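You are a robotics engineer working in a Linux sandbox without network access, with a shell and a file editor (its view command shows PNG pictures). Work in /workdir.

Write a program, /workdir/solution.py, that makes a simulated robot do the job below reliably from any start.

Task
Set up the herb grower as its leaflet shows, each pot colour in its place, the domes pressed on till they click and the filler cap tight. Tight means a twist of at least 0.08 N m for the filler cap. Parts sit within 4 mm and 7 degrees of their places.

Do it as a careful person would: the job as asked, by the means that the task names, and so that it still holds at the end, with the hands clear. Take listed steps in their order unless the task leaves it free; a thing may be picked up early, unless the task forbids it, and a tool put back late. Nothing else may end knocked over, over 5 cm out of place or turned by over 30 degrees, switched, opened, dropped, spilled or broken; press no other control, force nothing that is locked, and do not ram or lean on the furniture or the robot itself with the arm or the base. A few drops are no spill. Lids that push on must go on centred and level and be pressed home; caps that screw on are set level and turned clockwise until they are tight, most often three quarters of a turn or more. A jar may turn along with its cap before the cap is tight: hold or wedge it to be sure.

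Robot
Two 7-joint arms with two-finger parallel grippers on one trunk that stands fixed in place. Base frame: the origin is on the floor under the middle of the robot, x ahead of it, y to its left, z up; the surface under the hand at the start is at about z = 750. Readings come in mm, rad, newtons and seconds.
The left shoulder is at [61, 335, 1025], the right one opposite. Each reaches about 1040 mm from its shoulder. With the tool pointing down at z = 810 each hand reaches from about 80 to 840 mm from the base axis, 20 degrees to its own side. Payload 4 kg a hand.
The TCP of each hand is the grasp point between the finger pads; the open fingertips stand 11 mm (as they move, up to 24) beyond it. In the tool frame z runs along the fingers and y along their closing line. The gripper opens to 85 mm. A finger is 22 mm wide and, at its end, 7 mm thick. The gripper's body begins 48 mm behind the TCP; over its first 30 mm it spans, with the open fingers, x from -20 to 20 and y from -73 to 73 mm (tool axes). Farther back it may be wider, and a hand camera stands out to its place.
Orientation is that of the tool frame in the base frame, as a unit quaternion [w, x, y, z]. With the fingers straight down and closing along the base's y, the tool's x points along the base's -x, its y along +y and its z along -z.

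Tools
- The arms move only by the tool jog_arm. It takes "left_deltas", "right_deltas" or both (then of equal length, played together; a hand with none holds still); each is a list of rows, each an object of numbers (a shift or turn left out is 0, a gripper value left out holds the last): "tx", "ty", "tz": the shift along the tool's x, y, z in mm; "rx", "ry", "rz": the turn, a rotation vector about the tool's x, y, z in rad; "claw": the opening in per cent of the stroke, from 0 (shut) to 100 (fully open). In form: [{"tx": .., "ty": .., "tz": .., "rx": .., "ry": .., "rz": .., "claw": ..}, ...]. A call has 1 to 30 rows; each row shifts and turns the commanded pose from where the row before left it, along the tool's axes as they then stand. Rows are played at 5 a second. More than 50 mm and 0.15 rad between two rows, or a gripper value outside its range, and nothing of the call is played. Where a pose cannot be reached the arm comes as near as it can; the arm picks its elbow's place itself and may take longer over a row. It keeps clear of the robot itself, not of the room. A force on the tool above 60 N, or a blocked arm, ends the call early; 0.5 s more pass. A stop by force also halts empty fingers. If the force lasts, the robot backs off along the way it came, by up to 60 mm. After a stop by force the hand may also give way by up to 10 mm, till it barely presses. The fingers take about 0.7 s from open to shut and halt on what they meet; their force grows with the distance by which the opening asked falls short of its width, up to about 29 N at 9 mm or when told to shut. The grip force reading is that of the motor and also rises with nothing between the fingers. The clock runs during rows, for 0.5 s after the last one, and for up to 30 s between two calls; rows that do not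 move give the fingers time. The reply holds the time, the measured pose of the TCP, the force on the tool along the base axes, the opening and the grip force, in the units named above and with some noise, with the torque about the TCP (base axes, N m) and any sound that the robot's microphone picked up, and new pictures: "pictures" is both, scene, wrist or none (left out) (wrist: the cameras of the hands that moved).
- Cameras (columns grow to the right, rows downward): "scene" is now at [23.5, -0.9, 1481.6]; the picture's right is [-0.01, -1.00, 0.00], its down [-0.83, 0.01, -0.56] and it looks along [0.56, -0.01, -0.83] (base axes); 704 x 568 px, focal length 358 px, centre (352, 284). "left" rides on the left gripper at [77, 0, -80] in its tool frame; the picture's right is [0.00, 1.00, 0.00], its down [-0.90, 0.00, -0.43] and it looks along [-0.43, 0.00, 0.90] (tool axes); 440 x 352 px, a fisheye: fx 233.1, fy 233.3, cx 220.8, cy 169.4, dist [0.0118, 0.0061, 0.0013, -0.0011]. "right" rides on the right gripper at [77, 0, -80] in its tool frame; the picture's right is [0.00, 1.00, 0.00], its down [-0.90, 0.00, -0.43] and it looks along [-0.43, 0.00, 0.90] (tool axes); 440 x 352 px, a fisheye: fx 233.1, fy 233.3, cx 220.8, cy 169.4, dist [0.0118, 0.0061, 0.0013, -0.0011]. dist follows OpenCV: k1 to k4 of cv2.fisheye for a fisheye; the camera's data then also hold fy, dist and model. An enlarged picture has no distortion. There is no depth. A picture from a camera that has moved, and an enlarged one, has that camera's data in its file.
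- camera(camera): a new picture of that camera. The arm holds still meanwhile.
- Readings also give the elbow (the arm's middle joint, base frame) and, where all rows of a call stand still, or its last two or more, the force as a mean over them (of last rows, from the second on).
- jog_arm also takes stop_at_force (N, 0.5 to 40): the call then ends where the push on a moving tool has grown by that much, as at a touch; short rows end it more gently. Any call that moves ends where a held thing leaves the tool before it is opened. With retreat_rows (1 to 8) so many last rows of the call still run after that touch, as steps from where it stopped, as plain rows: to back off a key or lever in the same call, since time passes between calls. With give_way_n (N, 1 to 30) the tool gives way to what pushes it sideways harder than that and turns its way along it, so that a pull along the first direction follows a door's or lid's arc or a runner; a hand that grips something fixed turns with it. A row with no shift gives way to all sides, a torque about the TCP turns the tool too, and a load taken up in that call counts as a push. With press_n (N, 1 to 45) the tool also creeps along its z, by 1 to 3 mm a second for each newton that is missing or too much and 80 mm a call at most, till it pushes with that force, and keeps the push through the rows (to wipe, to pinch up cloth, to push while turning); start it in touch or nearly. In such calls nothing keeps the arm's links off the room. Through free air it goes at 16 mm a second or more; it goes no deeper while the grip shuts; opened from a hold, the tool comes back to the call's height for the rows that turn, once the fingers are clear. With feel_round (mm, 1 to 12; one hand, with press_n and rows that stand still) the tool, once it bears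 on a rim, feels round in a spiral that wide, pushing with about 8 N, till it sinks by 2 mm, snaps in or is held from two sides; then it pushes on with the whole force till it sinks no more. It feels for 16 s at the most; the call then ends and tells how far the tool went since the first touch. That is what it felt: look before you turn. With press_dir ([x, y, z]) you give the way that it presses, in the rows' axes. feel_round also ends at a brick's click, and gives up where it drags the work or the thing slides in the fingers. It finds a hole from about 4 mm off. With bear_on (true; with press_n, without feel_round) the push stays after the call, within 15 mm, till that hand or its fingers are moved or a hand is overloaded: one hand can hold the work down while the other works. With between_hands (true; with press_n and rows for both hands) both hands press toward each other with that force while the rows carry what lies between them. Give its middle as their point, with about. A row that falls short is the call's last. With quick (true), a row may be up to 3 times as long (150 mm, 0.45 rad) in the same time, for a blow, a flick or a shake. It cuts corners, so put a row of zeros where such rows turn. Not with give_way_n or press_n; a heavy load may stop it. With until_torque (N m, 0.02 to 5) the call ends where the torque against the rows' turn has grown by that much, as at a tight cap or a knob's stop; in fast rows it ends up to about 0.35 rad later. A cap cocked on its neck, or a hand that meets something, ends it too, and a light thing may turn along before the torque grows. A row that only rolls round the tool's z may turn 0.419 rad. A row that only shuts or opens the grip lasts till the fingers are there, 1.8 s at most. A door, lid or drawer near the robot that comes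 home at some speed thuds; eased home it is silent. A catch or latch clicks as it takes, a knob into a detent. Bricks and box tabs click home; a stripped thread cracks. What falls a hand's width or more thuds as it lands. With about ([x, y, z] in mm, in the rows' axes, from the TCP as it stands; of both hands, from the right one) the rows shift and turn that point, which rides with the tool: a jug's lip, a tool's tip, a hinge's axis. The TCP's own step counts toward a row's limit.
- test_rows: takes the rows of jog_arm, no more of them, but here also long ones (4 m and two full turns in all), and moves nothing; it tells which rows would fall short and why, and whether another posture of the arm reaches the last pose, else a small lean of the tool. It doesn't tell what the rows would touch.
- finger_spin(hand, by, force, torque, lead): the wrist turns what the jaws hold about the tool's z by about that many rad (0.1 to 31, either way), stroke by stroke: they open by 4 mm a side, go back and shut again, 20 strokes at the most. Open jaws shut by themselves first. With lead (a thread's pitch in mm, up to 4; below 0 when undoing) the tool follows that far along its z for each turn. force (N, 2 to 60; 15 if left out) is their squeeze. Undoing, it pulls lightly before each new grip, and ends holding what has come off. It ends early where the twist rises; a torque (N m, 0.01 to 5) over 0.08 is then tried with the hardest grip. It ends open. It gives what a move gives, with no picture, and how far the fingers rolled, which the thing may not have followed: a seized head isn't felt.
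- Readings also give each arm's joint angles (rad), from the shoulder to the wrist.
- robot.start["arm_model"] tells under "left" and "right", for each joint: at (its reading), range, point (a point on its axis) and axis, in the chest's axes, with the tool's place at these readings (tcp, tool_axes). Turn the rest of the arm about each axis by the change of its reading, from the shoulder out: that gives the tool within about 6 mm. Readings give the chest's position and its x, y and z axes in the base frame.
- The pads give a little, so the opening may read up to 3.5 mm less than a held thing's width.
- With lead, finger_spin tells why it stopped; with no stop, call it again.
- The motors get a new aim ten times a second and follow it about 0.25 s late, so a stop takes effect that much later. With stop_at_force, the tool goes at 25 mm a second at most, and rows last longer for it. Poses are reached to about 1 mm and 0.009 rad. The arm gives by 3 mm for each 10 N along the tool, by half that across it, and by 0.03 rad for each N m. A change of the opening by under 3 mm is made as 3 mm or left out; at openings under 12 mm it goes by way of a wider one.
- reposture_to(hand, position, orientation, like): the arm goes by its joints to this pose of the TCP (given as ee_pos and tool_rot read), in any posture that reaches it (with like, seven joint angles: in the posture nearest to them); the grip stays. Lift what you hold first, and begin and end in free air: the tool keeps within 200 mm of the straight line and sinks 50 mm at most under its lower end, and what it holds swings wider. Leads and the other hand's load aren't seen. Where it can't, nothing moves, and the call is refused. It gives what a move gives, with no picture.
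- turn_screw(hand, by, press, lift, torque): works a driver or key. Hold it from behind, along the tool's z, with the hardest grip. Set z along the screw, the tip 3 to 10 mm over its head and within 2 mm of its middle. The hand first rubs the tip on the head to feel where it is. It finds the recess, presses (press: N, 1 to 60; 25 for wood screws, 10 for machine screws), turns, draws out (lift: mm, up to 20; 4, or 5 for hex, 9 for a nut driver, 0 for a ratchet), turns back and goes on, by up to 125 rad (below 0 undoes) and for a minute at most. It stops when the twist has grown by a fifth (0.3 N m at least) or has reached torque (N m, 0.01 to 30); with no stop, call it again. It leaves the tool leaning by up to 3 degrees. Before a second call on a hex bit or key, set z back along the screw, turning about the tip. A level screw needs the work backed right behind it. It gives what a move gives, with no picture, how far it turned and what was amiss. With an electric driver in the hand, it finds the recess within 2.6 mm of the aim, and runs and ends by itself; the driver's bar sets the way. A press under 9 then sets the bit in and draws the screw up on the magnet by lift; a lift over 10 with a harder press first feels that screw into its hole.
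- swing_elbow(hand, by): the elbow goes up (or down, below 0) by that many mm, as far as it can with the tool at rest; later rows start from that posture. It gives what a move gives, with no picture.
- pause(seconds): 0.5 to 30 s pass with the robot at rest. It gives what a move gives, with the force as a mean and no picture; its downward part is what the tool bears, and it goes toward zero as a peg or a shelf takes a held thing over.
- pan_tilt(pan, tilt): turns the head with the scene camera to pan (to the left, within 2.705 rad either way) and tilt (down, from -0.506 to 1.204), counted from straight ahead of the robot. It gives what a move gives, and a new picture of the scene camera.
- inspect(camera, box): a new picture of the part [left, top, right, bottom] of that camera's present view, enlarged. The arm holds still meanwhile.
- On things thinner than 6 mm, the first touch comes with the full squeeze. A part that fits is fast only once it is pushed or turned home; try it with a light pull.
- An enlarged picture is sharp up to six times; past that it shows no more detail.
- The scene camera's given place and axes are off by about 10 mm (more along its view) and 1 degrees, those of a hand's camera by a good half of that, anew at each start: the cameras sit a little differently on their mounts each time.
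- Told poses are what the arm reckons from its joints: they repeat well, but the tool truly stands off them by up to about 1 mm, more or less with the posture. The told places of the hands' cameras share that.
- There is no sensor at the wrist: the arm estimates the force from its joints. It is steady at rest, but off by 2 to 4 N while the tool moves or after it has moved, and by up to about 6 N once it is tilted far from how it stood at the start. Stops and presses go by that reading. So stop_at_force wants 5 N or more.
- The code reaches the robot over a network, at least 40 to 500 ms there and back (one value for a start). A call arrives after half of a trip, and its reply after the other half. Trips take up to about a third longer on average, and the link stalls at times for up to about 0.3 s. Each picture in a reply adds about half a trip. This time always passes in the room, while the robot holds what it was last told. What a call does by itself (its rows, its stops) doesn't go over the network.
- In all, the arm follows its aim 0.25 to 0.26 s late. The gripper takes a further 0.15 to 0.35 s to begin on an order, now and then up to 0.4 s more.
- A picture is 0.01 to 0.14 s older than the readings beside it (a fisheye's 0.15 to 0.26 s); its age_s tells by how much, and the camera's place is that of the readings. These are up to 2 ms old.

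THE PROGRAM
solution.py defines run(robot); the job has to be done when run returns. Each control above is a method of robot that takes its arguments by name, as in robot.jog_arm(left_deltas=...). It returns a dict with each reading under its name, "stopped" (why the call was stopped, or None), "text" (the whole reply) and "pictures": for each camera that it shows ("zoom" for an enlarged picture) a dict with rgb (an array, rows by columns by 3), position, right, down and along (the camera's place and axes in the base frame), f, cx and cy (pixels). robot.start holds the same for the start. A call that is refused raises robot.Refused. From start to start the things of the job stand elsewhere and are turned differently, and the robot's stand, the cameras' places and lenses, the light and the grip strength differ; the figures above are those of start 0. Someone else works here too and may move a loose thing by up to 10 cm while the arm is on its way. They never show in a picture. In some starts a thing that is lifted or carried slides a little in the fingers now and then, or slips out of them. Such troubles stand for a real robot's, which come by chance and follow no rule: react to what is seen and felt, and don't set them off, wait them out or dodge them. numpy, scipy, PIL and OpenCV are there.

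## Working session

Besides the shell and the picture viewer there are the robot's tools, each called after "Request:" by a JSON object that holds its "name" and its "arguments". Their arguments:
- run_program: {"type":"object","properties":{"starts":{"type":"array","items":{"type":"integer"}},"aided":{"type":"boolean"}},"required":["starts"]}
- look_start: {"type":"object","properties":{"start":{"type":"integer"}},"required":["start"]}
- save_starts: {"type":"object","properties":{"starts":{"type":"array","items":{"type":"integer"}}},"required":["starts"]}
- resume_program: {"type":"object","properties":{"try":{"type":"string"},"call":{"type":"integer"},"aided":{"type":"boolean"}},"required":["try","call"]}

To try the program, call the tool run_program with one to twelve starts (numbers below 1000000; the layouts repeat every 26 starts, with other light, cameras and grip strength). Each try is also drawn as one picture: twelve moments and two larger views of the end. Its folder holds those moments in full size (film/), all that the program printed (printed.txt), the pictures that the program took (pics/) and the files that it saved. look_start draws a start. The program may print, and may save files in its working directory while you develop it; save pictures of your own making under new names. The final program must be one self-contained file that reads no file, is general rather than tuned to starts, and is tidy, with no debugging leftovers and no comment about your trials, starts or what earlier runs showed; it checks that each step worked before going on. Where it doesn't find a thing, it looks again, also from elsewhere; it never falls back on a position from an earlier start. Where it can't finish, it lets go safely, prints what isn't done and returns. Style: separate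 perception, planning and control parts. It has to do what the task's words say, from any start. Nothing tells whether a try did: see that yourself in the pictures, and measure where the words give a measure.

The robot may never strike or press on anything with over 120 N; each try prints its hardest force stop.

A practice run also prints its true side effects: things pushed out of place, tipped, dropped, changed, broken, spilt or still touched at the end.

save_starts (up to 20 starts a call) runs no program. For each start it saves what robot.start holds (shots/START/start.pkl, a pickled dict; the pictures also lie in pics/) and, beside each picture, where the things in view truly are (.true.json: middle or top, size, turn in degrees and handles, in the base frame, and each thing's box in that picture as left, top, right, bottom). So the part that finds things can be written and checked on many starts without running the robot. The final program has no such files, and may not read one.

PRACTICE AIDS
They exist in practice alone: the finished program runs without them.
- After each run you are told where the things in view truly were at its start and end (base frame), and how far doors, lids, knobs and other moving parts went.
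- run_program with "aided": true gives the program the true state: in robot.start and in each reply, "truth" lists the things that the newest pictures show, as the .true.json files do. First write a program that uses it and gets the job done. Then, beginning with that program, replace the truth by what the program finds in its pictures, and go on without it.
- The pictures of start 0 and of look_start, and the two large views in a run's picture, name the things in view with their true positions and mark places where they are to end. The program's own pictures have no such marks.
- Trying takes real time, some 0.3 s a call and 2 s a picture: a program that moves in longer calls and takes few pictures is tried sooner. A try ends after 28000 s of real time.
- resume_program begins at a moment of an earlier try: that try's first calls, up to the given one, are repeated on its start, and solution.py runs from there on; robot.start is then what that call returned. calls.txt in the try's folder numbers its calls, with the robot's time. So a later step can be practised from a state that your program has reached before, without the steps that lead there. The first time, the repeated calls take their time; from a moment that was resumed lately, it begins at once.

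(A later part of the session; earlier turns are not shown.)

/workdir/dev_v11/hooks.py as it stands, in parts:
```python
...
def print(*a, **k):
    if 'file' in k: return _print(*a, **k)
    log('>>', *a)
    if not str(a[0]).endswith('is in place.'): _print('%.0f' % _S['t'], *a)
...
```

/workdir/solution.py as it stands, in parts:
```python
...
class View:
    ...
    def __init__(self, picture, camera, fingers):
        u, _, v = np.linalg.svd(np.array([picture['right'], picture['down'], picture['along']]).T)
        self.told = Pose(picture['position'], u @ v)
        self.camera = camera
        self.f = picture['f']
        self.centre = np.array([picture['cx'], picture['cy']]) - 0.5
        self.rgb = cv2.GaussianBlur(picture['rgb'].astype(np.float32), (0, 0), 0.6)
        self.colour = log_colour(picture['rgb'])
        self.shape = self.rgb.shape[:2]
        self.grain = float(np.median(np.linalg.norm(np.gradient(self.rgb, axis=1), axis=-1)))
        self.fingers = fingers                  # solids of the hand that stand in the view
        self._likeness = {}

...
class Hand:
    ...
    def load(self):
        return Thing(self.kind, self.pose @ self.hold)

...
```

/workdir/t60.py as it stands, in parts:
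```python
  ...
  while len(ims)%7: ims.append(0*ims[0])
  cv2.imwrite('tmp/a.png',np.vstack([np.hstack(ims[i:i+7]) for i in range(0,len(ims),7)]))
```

Request:
{"name": "run_program", "arguments": {"starts": [154,155,156,157,158,159,160,161,162,163,164,165]}}

```text
start 154: the program ran to its end; ended at 1126 s after 520 calls; force stops 0; side effects: none; picture: runs/039_start154/film.png
truly, at the start (base frame, mm): pot deck middle [452.0, 293.0, 765.0], turned -62.0 degrees; green net pot middle [639.0, 192.0, 776.0], turned -61.0 degrees; seedling plug middle [621.0, -285.0, 777.0], turned -130.0 degrees; purple net pot middle [737.0, 491.0, 776.0], turned 103.0 degrees; seedling plug middle [425.0, 43.0, 777.0], turned -74.0 degrees; yellow net pot middle [747.0, 278.0, 776.0], turned 20.0 degrees; seedling plug middle [433.0, -81.0, 777.0], turned 22.0 degrees; yellow net pot middle [655.0, 334.0, 776.0], turned 5.0 degrees; seedling plug middle [655.0, -168.0, 777.0], turned -8.0 degrees; green net pot middle [889.0, 355.0, 776.0], turned -99.0 degrees; seedling plug middle [699.0, -274.0, 777.0], turned 3.0 degrees; level float middle [339.0, -314.0, 790.0], turned 114.0 degrees; lamp pole middle [556.0, 495.0, 756.0], turned -78.0 degrees; grow lamp middle [825.0, -318.0, 766.0], turned -84.0 degrees; grow dome middle [717.0, -33.0, 768.0], turned -54.0 degrees; grow dome middle [370.0, -412.0, 768.0], turned -140.0 degrees
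truly, at the end (base frame, mm): pot deck middle [564.0, 11.0, 827.0], turned -90.0 degrees; green net pot middle [599.0, 87.0, 810.0], turned -75.0 degrees; seedling plug middle [533.0, 53.0, 815.0], turned -93.0 degrees; purple net pot middle [598.0, 11.0, 810.0], turned 58.0 degrees; seedling plug middle [601.0, 87.0, 815.0], turned -55.0 degrees; yellow net pot middle [597.0, -63.0, 810.0], turned -22.0 degrees; seedling plug middle [595.0, -63.0, 815.0], turned 18.0 degrees; yellow net pot middle [533.0, 52.0, 810.0], turned -43.0 degrees; seedling plug middle [598.0, 13.0, 815.0], turned 14.0 degrees; green net pot middle [531.0, -28.0, 810.0], turned 166.0 degrees; seedling plug middle [531.0, -27.0, 815.0], turned 49.0 degrees; level float middle [520.0, 108.0, 815.0], turned 159.0 degrees; lamp pole middle [648.0, 10.0, 875.0], turned 89.0 degrees; grow lamp middle [595.0, 11.0, 956.0], turned -91.0 degrees; grow dome middle [531.0, -28.0, 847.0], turned -48.0 degrees; grow dome middle [533.0, 52.0, 847.0], turned -83.0 degrees
The pot deck is in place.
The green pot is in place.
The purple pot is in place.
The yellow pot is in place.
The yellow pot is in place.
The green pot is in place.
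The plug is in place.
The plug is in place.
The plug is in place.
The plug is in place.
The plug is in place.
The dome is in place.
The dome is in place.
The dome is in place.
The dome is in place.
The dome is in place.
The filler cap is in place.
The level float is in place.
The lamp pole is in place.
The lamp is in place.
The herb grower is set up.

start 155: the program ran to its end; ended at 2408 s after 1279 calls; force stops 0; side effects: none; picture: runs/039_start155/film.png
truly, at the start (base frame, mm): pot deck middle [508.0, 294.0, 765.0], turned -179.0 degrees; green net pot middle [667.0, 460.0, 776.0], turned -70.0 degrees; seedling plug middle [695.0, 62.0, 777.0], turned 42.0 degrees; purple net pot middle [895.0, 262.0, 776.0], turned 31.0 degrees; seedling plug middle [413.0, -96.0, 777.0], turned 173.0 degrees; yellow net pot middle [801.0, 221.0, 776.0], turned -61.0 degrees; seedling plug middle [414.0, -237.0, 777.0], turned 178.0 degrees; yellow net pot middle [694.0, 175.0, 776.0], turned -59.0 degrees; seedling plug middle [532.0, -205.0, 777.0], turned 115.0 degrees; green net pot middle [724.0, -35.0, 776.0], turned -129.0 degrees; seedling plug middle [363.0, -157.0, 777.0], turned -24.0 degrees; level float middle [528.0, -301.0, 795.0], turned -179.0 degrees; lamp pole middle [462.0, 433.0, 756.0], turned -105.0 degrees; grow lamp middle [694.0, -305.0, 766.0], turned -90.0 degrees; grow dome middle [588.0, -305.0, 768.0], turned -153.0 degrees; grow dome middle [836.0, -355.0, 768.0], turned -161.0 degrees
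truly, at the end (base frame, mm): pot deck middle [567.0, -40.0, 827.0], turned -90.0 degrees; green net pot middle [534.0, -81.0, 810.0], turned -141.0 degrees; seedling plug middle [599.0, 35.0, 815.0], turned 41.0 degrees; purple net pot middle [601.0, -40.0, 810.0], turned 17.0 degrees; seedling plug middle [606.0, -114.0, 821.0], turned 73.0 degrees; yellow net pot middle [533.0, 1.0, 810.0], turned -105.0 degrees; seedling plug middle [421.0, -121.0, 777.0], turned 70.0 degrees; yellow net pot middle [602.0, -116.0, 810.0], turned -39.0 degrees; seedling plug middle [601.0, -39.0, 815.0], turned 117.0 degrees; green net pot middle [600.0, 36.0, 810.0], turned -111.0 degrees; seedling plug middle [363.0, -157.0, 777.0], turned -24.0 degrees; level float middle [528.0, -301.0, 795.0], turned -179.0 degrees; lamp pole middle [462.0, 433.0, 756.0], turned -105.0 degrees; grow lamp middle [694.0, -305.0, 766.0], turned -90.0 degrees; grow dome middle [588.0, -305.0, 768.0], turned -153.0 degrees; grow dome middle [836.0, -355.0, 768.0], turned -161.0 degrees
The pot deck is in place.
The green pot is in place.
The purple pot is in place.
The yellow pot is in place.
The yellow pot is in place.
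The green pot is in place.
The plug is in place.
The plug is in place.
Looking again: the plug left the fingers.
The fingers missed the plug.
The fingers missed the plug.
The fingers missed the plug.
The fingers missed the plug.
Putting the plug back: the plug does not go in.
Putting the plug back: the plug does not go in.
Putting the plug back: the plug does not go in.
Putting the plug back: the plug does not go in.
Putting the plug back: the plug does not go in.
Putting the plug back: the plug does not go in.
Giving up: the plug could not be mounted.
Not in place: plug, plug, plug, dome, dome, dome, dome, dome, filler cap, level float, lamp pole, lamp.

start 156: the program ran to its end; ended at 1012 s after 533 calls; force stops 0; side effects: none; picture: runs/039_start156/film.png
truly, at the start (base frame, mm): pot deck middle [414.0, 255.0, 765.0], turned -14.0 degrees; green net pot middle [599.0, 135.0, 776.0], turned -18.0 degrees; seedling plug middle [547.0, -246.0, 777.0], turned 148.0 degrees; purple net pot middle [682.0, 129.0, 776.0], turned -7.0 degrees; seedling plug middle [403.0, -474.0, 777.0], turned -170.0 degrees; yellow net pot middle [854.0, 265.0, 776.0], turned -109.0 degrees; seedling plug middle [592.0, -415.0, 777.0], turned 96.0 degrees; yellow net pot middle [585.0, 465.0, 776.0], turned -14.0 degrees; seedling plug middle [449.0, -86.0, 777.0], turned 153.0 degrees; green net pot middle [869.0, 354.0, 776.0], turned 63.0 degrees; seedling plug middle [378.0, -119.0, 777.0], turned 121.0 degrees; level float middle [822.0, -299.0, 790.0], turned 27.0 degrees; lamp pole middle [582.0, 403.0, 756.0], turned -88.0 degrees; grow lamp middle [642.0, -292.0, 766.0], turned -90.0 degrees; grow dome middle [715.0, -57.0, 768.0],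 turned -101.0 degrees; grow dome middle [437.0, -24.0, 768.0], turned -133.0 degrees
truly, at the end (base frame, mm): pot deck middle [566.0, -39.0, 827.0], turned -91.0 degrees; green net pot middle [601.0, 34.0, 810.0], turned -15.0 degrees; seedling plug middle [602.0, -39.0, 815.0], turned 170.0 degrees; purple net pot middle [600.0, -39.0, 810.0], turned -9.0 degrees; seedling plug middle [533.0, -78.0, 815.0], turned -121.0 degrees; yellow net pot middle [599.0, -114.0, 810.0], turned -170.0 degrees; seedling plug middle [534.0, 2.0, 815.0], turned 150.0 degrees; yellow net pot middle [534.0, 1.0, 810.0], turned -74.0 degrees; seedling plug middle [603.0, 34.0, 815.0], turned 161.0 degrees; green net pot middle [533.0, -78.0, 810.0], turned -17.0 degrees; seedling plug middle [599.0, -114.0, 815.0], turned 98.0 degrees; level float middle [523.0, 58.0, 815.0], turned 115.0 degrees; lamp pole middle [650.0, -42.0, 875.0], turned 89.0 degrees; grow lamp middle [597.0, -41.0, 956.0], turned -91.0 degrees; grow dome middle [601.0, 34.0, 847.0], turned -87.0 degrees; grow dome middle [599.0, -114.0, 847.0], turned -139.0 degrees
Looking again: the pot deck left the fingers.
The pot deck is in place.
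The green pot is in place.
The purple pot is in place.
The yellow pot is in place.
The yellow pot is in place.
The green pot is in place.
The plug is in place.
The plug is in place.
The plug is in place.
The plug is in place.
The plug is in place.
The dome is in place.
The dome is in place.
The dome is in place.
The dome is in place.
The dome is in place.
The fingers missed the filler cap.
The filler cap is in place.
The level float is in place.
The lamp pole is in place.
The lamp is in place.
The herb grower is set up.

start 157: the program ran to its end; ended at 937 s after 495 calls; force stops 0; side effects: none; picture: runs/039_start157/film.png
truly, at the start (base frame, mm): pot deck middle [599.0, 314.0, 765.0], turned 163.0 degrees; green net pot middle [484.0, 540.0, 776.0], turned -9.0 degrees; seedling plug middle [864.0, -311.0, 777.0], turned 150.0 degrees; purple net pot middle [859.0, 391.0, 776.0], turned -7.0 degrees; seedling plug middle [567.0, -482.0, 777.0], turned -92.0 degrees; yellow net pot middle [716.0, -23.0, 776.0], turned -56.0 degrees; seedling plug middle [614.0, -432.0, 777.0], turned -132.0 degrees; yellow net pot middle [820.0, 314.0, 776.0], turned -109.0 degrees; seedling plug middle [507.0, -387.0, 782.0], turned 159.0 degrees; green net pot middle [709.0, 55.0, 776.0], turned -76.0 degrees; seedling plug middle [347.0, -479.0, 777.0], turned -39.0 degrees; level float middle [570.0, -356.0, 790.0], turned 19.0 degrees; lamp pole middle [557.0, 475.0, 756.0], turned -88.0 degrees; grow lamp middle [683.0, -242.0, 766.0], turned -91.0 degrees; grow dome middle [707.0, 136.0, 768.0], turned -172.0 degrees; grow dome middle [790.0, -289.0, 768.0], turned -174.0 degrees
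truly, at the end (base frame, mm): pot deck middle [565.0, 11.0, 827.0], turned -91.0 degrees; green net pot middle [533.0, -28.0, 810.0], turned -172.0 degrees; seedling plug middle [600.0, 85.0, 815.0], turned -138.0 degrees; purple net pot middle [599.0, 11.0, 810.0], turned -46.0 degrees; seedling plug middle [534.0, 52.0, 815.0], turned 84.0 degrees; yellow net pot middle [598.0, -65.0, 810.0], turned -56.0 degrees; seedling plug middle [598.0, -63.0, 815.0], turned -77.0 degrees; yellow net pot middle [534.0, 52.0, 810.0], turned -169.0 degrees; seedling plug middle [599.0, 12.0, 815.0], turned -169.0 degrees; green net pot middle [601.0, 85.0, 810.0], turned -75.0 degrees; seedling plug middle [533.0, -28.0, 815.0], turned 28.0 degrees; level float middle [524.0, 108.0, 815.0], turned 78.0 degrees; lamp pole middle [649.0, 9.0, 875.0], turned 89.0 degrees; grow lamp middle [597.0, 10.0, 956.0], turned -91.0 degrees; grow dome middle [601.0, 85.0, 847.0], turned -178.0 degrees; grow dome middle [598.0, -65.0, 847.0], turned -147.0 degrees
The pot deck is in place.
The green pot is in place.
The purple pot is in place.
The yellow pot is in place.
The yellow pot is in place.
The green pot is in place.
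The plug is in place.
The plug is in place.
The plug is in place.
The plug is in place.
The plug is in place.
The dome is in place.
The dome is in place.
The dome is in place.
The dome is in place.
The dome is in place.
The filler cap is in place.
The level float is in place.
The lamp pole is in place.
The lamp is in place.
The herb grower is set up.

start 158: the program ran to its end; ended at 897 s after 514 calls; force stops 0; side effects: none; picture: runs/039_start158/film.png
truly, at the start (base frame, mm): pot deck middle [410.0, 187.0, 765.0], turned -94.0 degrees; green net pot middle [882.0, 346.0, 776.0], turned -122.0 degrees; seedling plug middle [395.0, -414.0, 777.0], turned 109.0 degrees; purple net pot middle [543.0, 178.0, 776.0], turned 162.0 degrees; seedling plug middle [659.0, -458.0, 777.0], turned -155.0 degrees; yellow net pot middle [725.0, -116.0, 776.0], turned 160.0 degrees; seedling plug middle [862.0, -359.0, 777.0], turned -136.0 degrees; yellow net pot middle [682.0, 185.0, 776.0], turned -46.0 degrees; seedling plug middle [350.0, -500.0, 777.0], turned -35.0 degrees; green net pot middle [757.0, 316.0, 776.0], turned 119.0 degrees; seedling plug middle [699.0, -207.0, 777.0], turned -94.0 degrees; level float middle [581.0, -397.0, 790.0], turned -45.0 degrees; lamp pole middle [505.0, 374.0, 756.0], turned -106.0 degrees; grow lamp middle [689.0, -331.0, 766.0], turned -92.0 degrees; grow dome middle [375.0, -61.0, 768.0], turned -67.0 degrees; grow dome middle [358.0, -194.0, 768.0], turned 180.0 degrees
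truly, at the end (base frame, mm): pot deck middle [566.0, -89.0, 827.0], turned -91.0 degrees; green net pot middle [533.0, -128.0, 810.0], turned 164.0 degrees; seedling plug middle [599.0, -165.0, 815.0], turned 133.0 degrees; purple net pot middle [601.0, -91.0, 810.0], turned 164.0 degrees; seedling plug middle [602.0, -92.0, 815.0], turned -116.0 degrees; yellow net pot middle [599.0, -165.0, 810.0], turned 145.0 degrees; seedling plug middle [533.0, -49.0, 815.0], turned -94.0 degrees; yellow net pot middle [534.0, -49.0, 810.0], turned -65.0 degrees; seedling plug middle [533.0, -129.0, 815.0], turned 21.0 degrees; green net pot middle [600.0, -15.0, 810.0], turned 88.0 degrees; seedling plug middle [602.0, -15.0, 815.0], turned -79.0 degrees; level float middle [524.0, 7.0, 815.0], turned 14.0 degrees; lamp pole middle [649.0, -91.0, 875.0], turned 89.0 degrees; grow lamp middle [596.0, -91.0, 956.0], turned -91.0 degrees; grow dome middle [600.0, -15.0, 847.0], turned -83.0 degrees; grow dome middle [599.0, -165.0, 847.0], turned 164.0 degrees
The pot deck is in place.
The green pot is in place.
The purple pot is in place.
The yellow pot is in place.
The yellow pot is in place.
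The green pot is in place.
The plug is in place.
The plug is in place.
The plug is in place.
The plug is in place.
The plug is in place.
The dome is in place.
The dome is in place.
The dome is in place.
The dome is in place.
The dome is in place.
The filler cap is in place.
The level float is in place.
The lamp pole is in place.
The lamp is in place.
The herb grower is set up.

start 159: the program ran to its end; ended at 869 s after 518 calls; force stops 0; side effects: none; picture: runs/039_start159/film.png
truly, at the start (base frame, mm): pot deck middle [411.0, 230.0, 765.0], turned -163.0 degrees; green net pot middle [672.0, 195.0, 776.0], turned 30.0 degrees; seedling plug middle [431.0, -94.0, 777.0], turned -137.0 degrees; purple net pot middle [856.0, 189.0, 776.0], turned -1.0 degrees; seedling plug middle [563.0, -535.0, 777.0], turned 68.0 degrees; yellow net pot middle [728.0, 113.0, 776.0], turned -8.0 degrees; seedling plug middle [414.0, -294.0, 777.0], turned -72.0 degrees; yellow net pot middle [701.0, 423.0, 776.0], turned -79.0 degrees; seedling plug middle [359.0, -138.0, 777.0], turned 89.0 degrees; green net pot middle [849.0, 305.0, 776.0], turned -123.0 degrees; seedling plug middle [783.0, -479.0, 777.0], turned -80.0 degrees; level float middle [567.0, -301.0, 790.0], turned -76.0 degrees; lamp pole middle [500.0, 455.0, 756.0], turned -71.0 degrees; grow lamp middle [697.0, -337.0, 766.0], turned -89.0 degrees; grow dome middle [723.0, -27.0, 768.0], turned 148.0 degrees; grow dome middle [407.0, -349.0, 768.0], turned -98.0 degrees
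truly, at the end (base frame, mm): pot deck middle [565.0, -39.0, 827.0], turned -90.0 degrees; green net pot middle [599.0, 36.0, 810.0], turned 15.0 degrees; seedling plug middle [600.0, 37.0, 815.0], turned -139.0 degrees; purple net pot middle [599.0, -39.0, 810.0], turned 1.0 degrees; seedling plug middle [534.0, 2.0, 815.0], turned -68.0 degrees; yellow net pot middle [600.0, -113.0, 810.0], turned -46.0 degrees; seedling plug middle [600.0, -114.0, 815.0], turned -63.0 degrees; yellow net pot middle [532.0, 1.0, 810.0], turned -125.0 degrees; seedling plug middle [598.0, -38.0, 815.0], turned 79.0 degrees; green net pot middle [534.0, -78.0, 810.0], turned 165.0 degrees; seedling plug middle [534.0, -77.0, 815.0], turned -32.0 degrees; level float middle [521.0, 56.0, 815.0], turned -31.0 degrees; lamp pole middle [649.0, -40.0, 875.0], turned 90.0 degrees; grow lamp middle [596.0, -40.0, 956.0], turned -90.0 degrees; grow dome middle [599.0, 36.0, 847.0], turned 132.0 degrees; grow dome middle [532.0, 1.0, 847.0], turned -54.0 degrees
The pot deck is in place.
The green pot is in place.
The purple pot is in place.
The yellow pot is in place.
The yellow pot is in place.
The green pot is in place.
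The plug is in place.
The plug is in place.
The plug is in place.
The plug is in place.
The plug is in place.
The dome is in place.
The dome is in place.
The dome is in place.
The dome is in place.
The dome is in place.
The filler cap is in place.
The level float is in place.
The lamp pole is in place.
The lamp is in place.
The herb grower is set up.

start 160: the program ran to its end; ended at 888 s after 487 calls; force stops 0; side effects: none; picture: runs/039_start160/film.png
truly, at the start (base frame, mm): pot deck middle [456.0, 227.0, 765.0], turned 163.0 degrees; green net pot middle [565.0, 435.0, 776.0], turned -87.0 degrees; seedling plug middle [831.0, -477.0, 777.0], turned -72.0 degrees; purple net pot middle [881.0, 241.0, 776.0], turned -69.0 degrees; seedling plug middle [416.0, -532.0, 777.0], turned 174.0 degrees; yellow net pot middle [708.0, -130.0, 776.0], turned 154.0 degrees; seedling plug middle [426.0, -47.0, 777.0], turned 11.0 degrees; yellow net pot middle [722.0, 316.0, 776.0], turned 72.0 degrees; seedling plug middle [364.0, -254.0, 777.0], turned 63.0 degrees; green net pot middle [717.0, 138.0, 776.0], turned 11.0 degrees; seedling plug middle [437.0, -168.0, 777.0], turned -136.0 degrees; level float middle [464.0, -613.0, 790.0], turned -39.0 degrees; lamp pole middle [565.0, 362.0, 756.0], turned -89.0 degrees; grow lamp middle [694.0, -355.0, 766.0], turned -90.0 degrees; grow dome middle [645.0, -547.0, 768.0], turned -72.0 degrees; grow dome middle [572.0, -363.0, 768.0], turned 164.0 degrees
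truly, at the end (base frame, mm): pot deck middle [564.0, -90.0, 827.0], turned -90.0 degrees; green net pot middle [532.0, -129.0, 810.0], turned -150.0 degrees; seedling plug middle [532.0, -128.0, 815.0], turned -2.0 degrees; purple net pot middle [598.0, -89.0, 810.0], turned -83.0 degrees; seedling plug middle [532.0, -50.0, 815.0], turned -122.0 degrees; yellow net pot middle [598.0, -164.0, 810.0], turned 124.0 degrees; seedling plug middle [600.0, -15.0, 815.0], turned -10.0 degrees; yellow net pot middle [531.0, -50.0, 810.0], turned 21.0 degrees; seedling plug middle [598.0, -164.0, 815.0], turned 64.0 degrees; green net pot middle [598.0, -15.0, 810.0], turned -28.0 degrees; seedling plug middle [598.0, -88.0, 815.0], turned -137.0 degrees; level float middle [520.0, 7.0, 815.0], turned 36.0 degrees; lamp pole middle [647.0, -90.0, 875.0], turned 90.0 degrees; grow lamp middle [595.0, -90.0, 956.0], turned -90.0 degrees; grow dome middle [531.0, -50.0, 847.0], turned -56.0 degrees; grow dome middle [598.0, -15.0, 847.0], turned -165.0 degrees
The pot deck is in place.
The green pot is in place.
The purple pot is in place.
The yellow pot is in place.
The yellow pot is in place.
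The green pot is in place.
The plug is in place.
The plug is in place.
The plug is in place.
The plug is in place.
The plug is in place.
The dome is in place.
The dome is in place.
The dome is in place.
The dome is in place.
The dome is in place.
The filler cap is in place.
The level float is in place.
The lamp pole is in place.
The lamp is in place.
The herb grower is set up.

start 161: the program ran to its end; ended at 924 s after 511 calls; force stops 0; side effects: none; picture: runs/039_start161/film.png
truly, at the start (base frame, mm): pot deck middle [506.0, 158.0, 765.0], turned 177.0 degrees; green net pot middle [840.0, 189.0, 776.0], turned 92.0 degrees; seedling plug middle [441.0, -94.0, 777.0], turned 54.0 degrees; purple net pot middle [670.0, 322.0, 776.0], turned 87.0 degrees; seedling plug middle [582.0, -307.0, 777.0], turned 29.0 degrees; yellow net pot middle [790.0, 303.0, 776.0], turned 31.0 degrees; seedling plug middle [359.0, -525.0, 777.0], turned -156.0 degrees; yellow net pot middle [686.0, 86.0, 776.0], turned 128.0 degrees; seedling plug middle [620.0, -539.0, 777.0], turned -118.0 degrees; green net pot middle [740.0, 6.0, 776.0], turned -11.0 degrees; seedling plug middle [484.0, -415.0, 782.0], turned -96.0 degrees; level float middle [846.0, -546.0, 790.0], turned 168.0 degrees; lamp pole middle [517.0, 396.0, 756.0], turned -68.0 degrees; grow lamp middle [685.0, -337.0, 766.0], turned -94.0 degrees; grow dome middle [905.0, -364.0, 768.0], turned 49.0 degrees; grow dome middle [719.0, -111.0, 768.0], turned -126.0 degrees
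truly, at the end (base frame, mm): pot deck middle [564.0, -90.0, 827.0], turned -90.0 degrees; green net pot middle [532.0, -129.0, 810.0], turned 30.0 degrees; seedling plug middle [599.0, -14.0, 815.0], turned 61.0 degrees; purple net pot middle [599.0, -90.0, 810.0], turned 72.0 degrees; seedling plug middle [599.0, -89.0, 815.0], turned 39.0 degrees; yellow net pot middle [598.0, -164.0, 810.0], turned -15.0 degrees; seedling plug middle [530.0, -129.0, 815.0], turned -90.0 degrees; yellow net pot middle [533.0, -49.0, 810.0], turned 116.0 degrees; seedling plug middle [532.0, -49.0, 815.0], turned -51.0 degrees; green net pot middle [598.0, -15.0, 810.0], turned -26.0 degrees; seedling plug middle [599.0, -164.0, 815.0], turned -75.0 degrees; level float middle [521.0, 7.0, 815.0], turned 153.0 degrees; lamp pole middle [648.0, -90.0, 875.0], turned 90.0 degrees; grow lamp middle [596.0, -90.0, 956.0], turned -90.0 degrees; grow dome middle [532.0, -129.0, 847.0], turned 89.0 degrees; grow dome middle [598.0, -15.0, 847.0], turned -114.0 degrees
The pot deck is in place.
The green pot is in place.
The purple pot is in place.
The yellow pot is in place.
The yellow pot is in place.
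The green pot is in place.
The plug is in place.
The plug is in place.
The plug is in place.
The plug is in place.
The plug is in place.
The dome is in place.
The dome is in place.
The dome is in place.
The dome is in place.
The dome is in place.
The filler cap is in place.
The level float is in place.
The lamp pole is in place.
The lamp is in place.
The herb grower is set up.

start 162: the program ran to its end; ended at 919 s after 519 calls; force stops 0; side effects: none; picture: runs/039_start162/film.png
truly, at the start (base frame, mm): pot deck middle [498.0, 254.0, 765.0], turned -85.0 degrees; green net pot middle [745.0, 477.0, 776.0], turned -29.0 degrees; seedling plug middle [444.0, -90.0, 777.0], turned -131.0 degrees; purple net pot middle [368.0, 415.0, 776.0], turned 84.0 degrees; seedling plug middle [352.0, -140.0, 777.0], turned -4.0 degrees; yellow net pot middle [709.0, -121.0, 776.0], turned 169.0 degrees; seedling plug middle [329.0, -207.0, 777.0], turned -72.0 degrees; yellow net pot middle [648.0, 478.0, 776.0], turned 81.0 degrees; seedling plug middle [340.0, -366.0, 777.0], turned -11.0 degrees; green net pot middle [717.0, 59.0, 776.0], turned 55.0 degrees; seedling plug middle [576.0, -489.0, 777.0], turned 176.0 degrees; level float middle [385.0, -442.0, 790.0], turned 138.0 degrees; lamp pole middle [521.0, 414.0, 756.0], turned -87.0 degrees; grow lamp middle [737.0, -435.0, 766.0], turned -78.0 degrees; grow dome middle [440.0, -13.0, 768.0], turned 169.0 degrees; grow dome middle [407.0, -315.0, 768.0], turned 71.0 degrees
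truly, at the end (base frame, mm): pot deck middle [563.0, -40.0, 827.0], turned -92.0 degrees; green net pot middle [531.0, -78.0, 810.0], turned -106.0 degrees; seedling plug middle [601.0, 34.0, 815.0], turned -132.0 degrees; purple net pot middle [598.0, -41.0, 810.0], turned -51.0 degrees; seedling plug middle [598.0, -40.0, 815.0], turned -17.0 degrees; yellow net pot middle [595.0, -116.0, 810.0], turned 133.0 degrees; seedling plug middle [594.0, -115.0, 815.0], turned -89.0 degrees; yellow net pot middle [533.0, 0.0, 810.0], turned 24.0 degrees; seedling plug middle [533.0, 1.0, 815.0], turned 35.0 degrees; green net pot middle [600.0, 33.0, 810.0], turned 9.0 degrees; seedling plug middle [532.0, -77.0, 815.0], turned -139.0 degrees; level float middle [522.0, 57.0, 815.0], turned -164.0 degrees; lamp pole middle [647.0, -43.0, 875.0], turned -92.0 degrees; grow lamp middle [594.0, -41.0, 956.0], turned -92.0 degrees; grow dome middle [600.0, 33.0, 847.0], turned 153.0 degrees; grow dome middle [533.0, 0.0, 847.0], turned 99.0 degrees
The pot deck is in place.
The green pot is in place.
The purple pot is in place.
The yellow pot is in place.
The yellow pot is in place.
The green pot is in place.
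The plug is in place.
The plug is in place.
The plug is in place.
The plug is in place.
The plug is in place.
The dome is in place.
The dome is in place.
The dome is in place.
The dome is in place.
The dome is in place.
The filler cap is in place.
The level float is in place.
The lamp pole is in place.
The lamp is in place.
The herb grower is set up.

start 163: the program ran to its end; ended at 974 s after 538 calls; force stops 0; side effects: none; picture: runs/039_start163/film.png
truly, at the start (base frame, mm): pot deck middle [441.0, 307.0, 765.0], turned 86.0 degrees; green net pot middle [820.0, 530.0, 776.0], turned -41.0 degrees; seedling plug middle [558.0, -184.0, 777.0], turned 22.0 degrees; purple net pot middle [712.0, 176.0, 776.0], turned 27.0 degrees; seedling plug middle [577.0, -400.0, 777.0], turned 151.0 degrees; yellow net pot middle [699.0, 317.0, 776.0], turned -161.0 degrees; seedling plug middle [600.0, -233.0, 777.0], turned 17.0 degrees; yellow net pot middle [622.0, 506.0, 776.0], turned 97.0 degrees; seedling plug middle [374.0, -365.0, 777.0], turned -180.0 degrees; green net pot middle [736.0, 11.0, 776.0], turned -78.0 degrees; seedling plug middle [426.0, -195.0, 777.0], turned 125.0 degrees; level float middle [334.0, -187.0, 790.0], turned -21.0 degrees; lamp pole middle [690.0, 446.0, 756.0], turned -88.0 degrees; grow lamp middle [701.0, -257.0, 766.0], turned -93.0 degrees; grow dome middle [721.0, -88.0, 768.0], turned -105.0 degrees; grow dome middle [434.0, -69.0, 768.0], turned 168.0 degrees
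truly, at the end (base frame, mm): pot deck middle [565.0, 10.0, 827.0], turned -90.0 degrees; green net pot middle [534.0, -30.0, 810.0], turned -147.0 degrees; seedling plug middle [597.0, 85.0, 815.0], turned 31.0 degrees; purple net pot middle [600.0, 11.0, 810.0], turned 15.0 degrees; seedling plug middle [534.0, -29.0, 815.0], turned -164.0 degrees; yellow net pot middle [600.0, -65.0, 810.0], turned 172.0 degrees; seedling plug middle [601.0, 12.0, 815.0], turned 38.0 degrees; yellow net pot middle [533.0, 50.0, 810.0], turned 40.0 degrees; seedling plug middle [531.0, 51.0, 815.0], turned -140.0 degrees; green net pot middle [599.0, 85.0, 810.0], turned -74.0 degrees; seedling plug middle [601.0, -64.0, 815.0], turned 123.0 degrees; level float middle [522.0, 106.0, 815.0], turned 9.0 degrees; lamp pole middle [648.0, 10.0, 875.0], turned 90.0 degrees; grow lamp middle [596.0, 10.0, 956.0], turned -90.0 degrees; grow dome middle [599.0, 85.0, 847.0], turned -74.0 degrees; grow dome middle [600.0, 11.0, 847.0], turned 167.0 degrees
The pot deck is in place.
The green pot is in place.
The purple pot is in place.
The yellow pot is in place.
The yellow pot is in place.
The green pot is in place.
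The plug is in place.
The plug is in place.
The plug is in place.
The plug is in place.
The plug is in place.
The dome is in place.
The dome is in place.
The dome is in place.
Looking again: the dome left the fingers.
The dome is in place.
The dome is in place.
The filler cap is in place.
The level float is in place.
The lamp pole is in place.
The lamp is in place.
The herb grower is set up.

start 164: the program ran to its end; ended at 833 s after 478 calls; force stops 0; side effects: none; picture: runs/039_start164/film.png
truly, at the start (base frame, mm): pot deck middle [466.0, 291.0, 765.0], turned -159.0 degrees; green net pot middle [653.0, 452.0, 776.0], turned 60.0 degrees; seedling plug middle [417.0, -23.0, 777.0], turned 88.0 degrees; purple net pot middle [749.0, 490.0, 776.0], turned 1.0 degrees; seedling plug middle [870.0, -336.0, 777.0], turned -161.0 degrees; yellow net pot middle [844.0, 290.0, 776.0], turned 7.0 degrees; seedling plug middle [349.0, -47.0, 777.0], turned -172.0 degrees; yellow net pot middle [504.0, 513.0, 776.0], turned 85.0 degrees; seedling plug middle [714.0, -63.0, 777.0], turned -88.0 degrees; green net pot middle [669.0, 233.0, 776.0], turned 40.0 degrees; seedling plug middle [399.0, -415.0, 777.0], turned -106.0 degrees; level float middle [328.0, -178.0, 790.0], turned -124.0 degrees; lamp pole middle [491.0, 448.0, 756.0], turned -84.0 degrees; grow lamp middle [682.0, -224.0, 766.0], turned -87.0 degrees; grow dome middle [575.0, -157.0, 768.0], turned -90.0 degrees; grow dome middle [385.0, -238.0, 768.0], turned 154.0 degrees
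truly, at the end (base frame, mm): pot deck middle [565.0, 11.0, 827.0], turned -91.0 degrees; green net pot middle [532.0, -29.0, 810.0], turned -2.0 degrees; seedling plug middle [599.0, 10.0, 815.0], turned 99.0 degrees; purple net pot middle [599.0, 10.0, 810.0], turned -29.0 degrees; seedling plug middle [532.0, -30.0, 815.0], turned -77.0 degrees; yellow net pot middle [598.0, -64.0, 810.0], turned -46.0 degrees; seedling plug middle [599.0, -64.0, 815.0], turned 155.0 degrees; yellow net pot middle [532.0, 51.0, 810.0], turned 14.0 degrees; seedling plug middle [599.0, 86.0, 815.0], turned -72.0 degrees; green net pot middle [600.0, 85.0, 810.0], turned 23.0 degrees; seedling plug middle [531.0, 52.0, 815.0], turned -64.0 degrees; level float middle [522.0, 107.0, 815.0], turned -94.0 degrees; lamp pole middle [648.0, 10.0, 875.0], turned -91.0 degrees; grow lamp middle [596.0, 10.0, 956.0], turned -91.0 degrees; grow dome middle [600.0, 85.0, 847.0], turned -107.0 degrees; grow dome middle [598.0, -64.0, 847.0], turned 150.0 degrees
The pot deck is in place.
The green pot is in place.
The purple pot is in place.
The yellow pot is in place.
The yellow pot is in place.
The green pot is in place.
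The plug is in place.
The plug is in place.
The plug is in place.
The plug is in place.
The plug is in place.
The dome is in place.
The dome is in place.
The dome is in place.
The dome is in place.
The dome is in place.
The filler cap is in place.
The level float is in place.
The lamp pole is in place.
The lamp is in place.
The herb grower is set up.

start 165: the program ran to its end; ended at 1156 s after 575 calls; force stops 0; side effects: none; picture: runs/039_start165/film.png
truly, at the start (base frame, mm): pot deck middle [600.0, 161.0, 765.0], turned -90.0 degrees; green net pot middle [839.0, 192.0, 776.0], turned -17.0 degrees; seedling plug middle [387.0, -496.0, 777.0], turned -77.0 degrees; purple net pot middle [757.0, 216.0, 776.0], turned -126.0 degrees; seedling plug middle [669.0, -506.0, 777.0], turned 179.0 degrees; yellow net pot middle [707.0, -140.0, 776.0], turned -150.0 degrees; seedling plug middle [449.0, -516.0, 761.0], turned 107.0 degrees; yellow net pot middle [722.0, 330.0, 776.0], turned -102.0 degrees; seedling plug middle [357.0, -415.0, 777.0], turned 78.0 degrees; green net pot middle [397.0, 123.0, 776.0], turned 168.0 degrees; seedling plug middle [339.0, -488.0, 777.0], turned 17.0 degrees; level float middle [387.0, -223.0, 790.0], turned 83.0 degrees; lamp pole middle [539.0, 312.0, 756.0], turned -91.0 degrees; grow lamp middle [705.0, -369.0, 766.0], turned -88.0 degrees; grow dome middle [417.0, -98.0, 768.0], turned 130.0 degrees; grow dome middle [330.0, -327.0, 768.0], turned 128.0 degrees
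truly, at the end (base frame, mm): pot deck middle [565.0, -140.0, 827.0], turned -91.0 degrees; green net pot middle [532.0, -179.0, 810.0], turned -71.0 degrees; seedling plug middle [534.0, -100.0, 815.0], turned -21.0 degrees; purple net pot middle [599.0, -141.0, 810.0], turned -140.0 degrees; seedling plug middle [598.0, -141.0, 815.0], turned -150.0 degrees; yellow net pot middle [598.0, -216.0, 810.0], turned -177.0 degrees; seedling plug middle [599.0, -216.0, 815.0], turned 65.0 degrees; yellow net pot middle [534.0, -100.0, 810.0], turned -147.0 degrees; seedling plug middle [602.0, -65.0, 815.0], turned 97.0 degrees; green net pot middle [601.0, -65.0, 810.0], turned 135.0 degrees; seedling plug middle [532.0, -179.0, 815.0], turned 61.0 degrees; level float middle [523.0, -44.0, 815.0], turned 97.0 degrees; lamp pole middle [648.0, -142.0, 875.0], turned -91.0 degrees; grow lamp middle [596.0, -141.0, 956.0], turned -91.0 degrees; grow dome middle [601.0, -65.0, 847.0], turned 123.0 degrees; grow dome middle [534.0, -100.0, 847.0], turned 151.0 degrees
The pot deck is in place.
The green pot is in place.
The purple pot is in place.
The yellow pot is in place.
The yellow pot is in place.
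The green pot is in place.
The plug is in place.
The plug is in place.
The plug is in place.
The plug is in place.
The plug is in place.
The dome is in place.
The dome is in place.
The dome is in place.
The dome is in place.
The dome is in place.
The filler cap is in place.
The level float is in place.
The lamp pole is in place.
The lamp is in place.
The herb grower is set up.
```

```bash
cd /workdir && cmp solution.py runs/039_start165/solution.py && echo same && python3 - <<'E'
import json,glob,numpy as np,cv2
fs=sorted(glob.glob('runs/039_start155/pics/*_zoom.json'),key=lambda f:int(f.split('/')[-1].split('_')[0]))
P=np.array([603,-115,835.])
ims=[]
for f in fs:
    j=json.load(open(f)); n=int(f.split('/')[-1].split('_')[0])
    d=P-np.array(j['position']); z=d@np.array(j['along'])
    if not 0<z<260 or n<230: continue
    u=j['cx']+j['f']*(d@np.array(j['right']))/z; v=j['cy']+j['f']*(d@np.array(j['down']))/z
    im=cv2.imread(f[:-5]+'.png'); r=int(42*j['f']/z)
    if 60<u<im.shape[1]-60 and 60<v<im.shape[0]-60:
        c=cv2.resize(cv2.getRectSubPix(im,(2*r,2*r),(u,v)),(250,250)); cv2.putText(c,str(n),(5,22),0,.7,(0,0,255),2); ims.append(c)
print(len(ims))
ims=ims[:10]+ims[10::max(1,(len(ims)-10)//10)][:10]
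while len(ims)%5: ims.append(np.zeros_like(ims[0]))
cv2.imwrite('tmp/a.png',np.vstack([np.hstack(ims[i:i+5]) for i in range(0,len(ims),5)]))
E
```

```text
same
42
```

View /workdir/tmp/a.png

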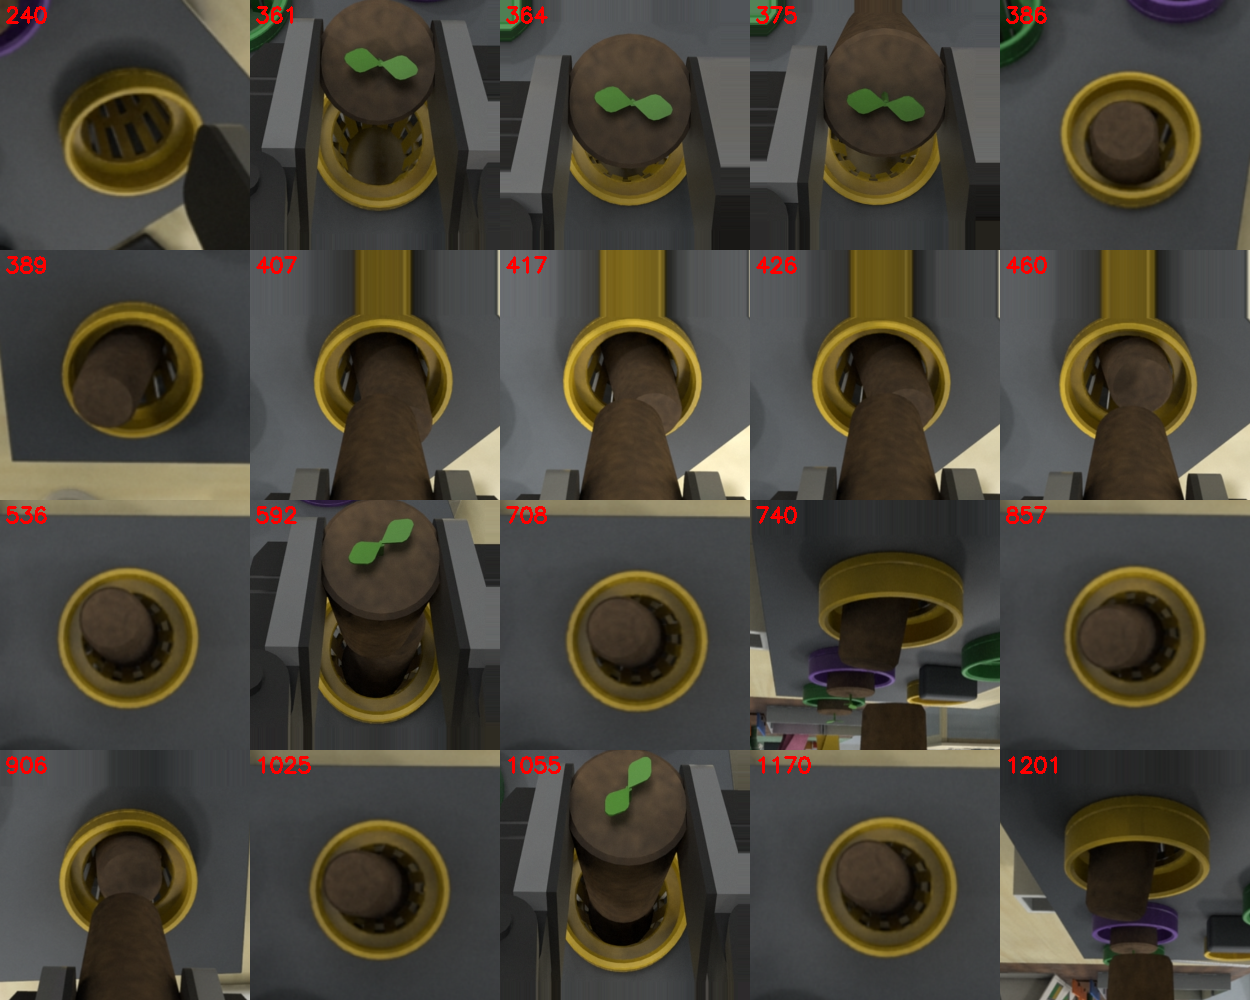

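View /workdir/runs/039_start165/film.png

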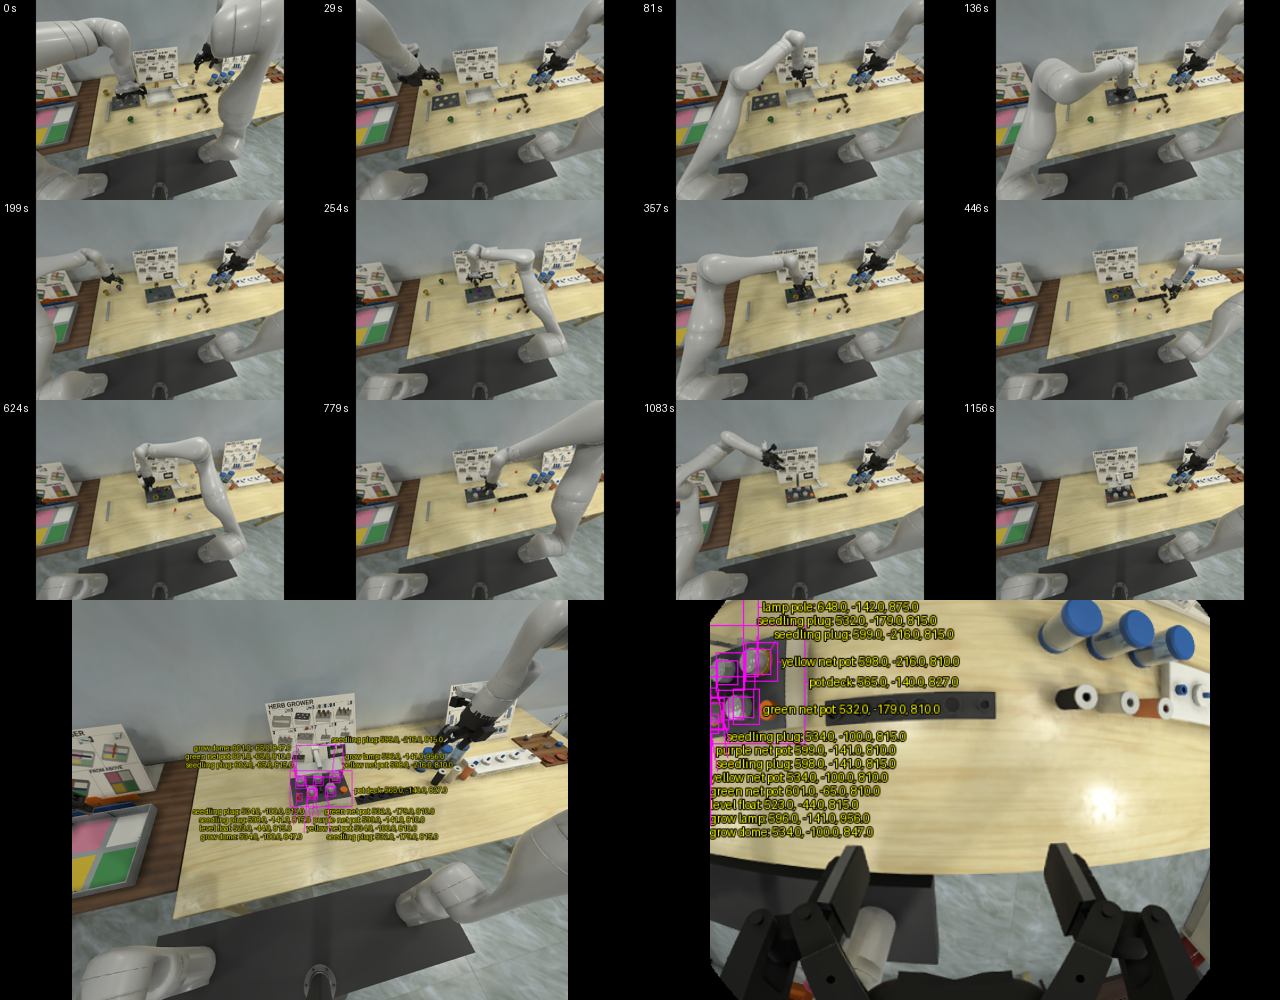

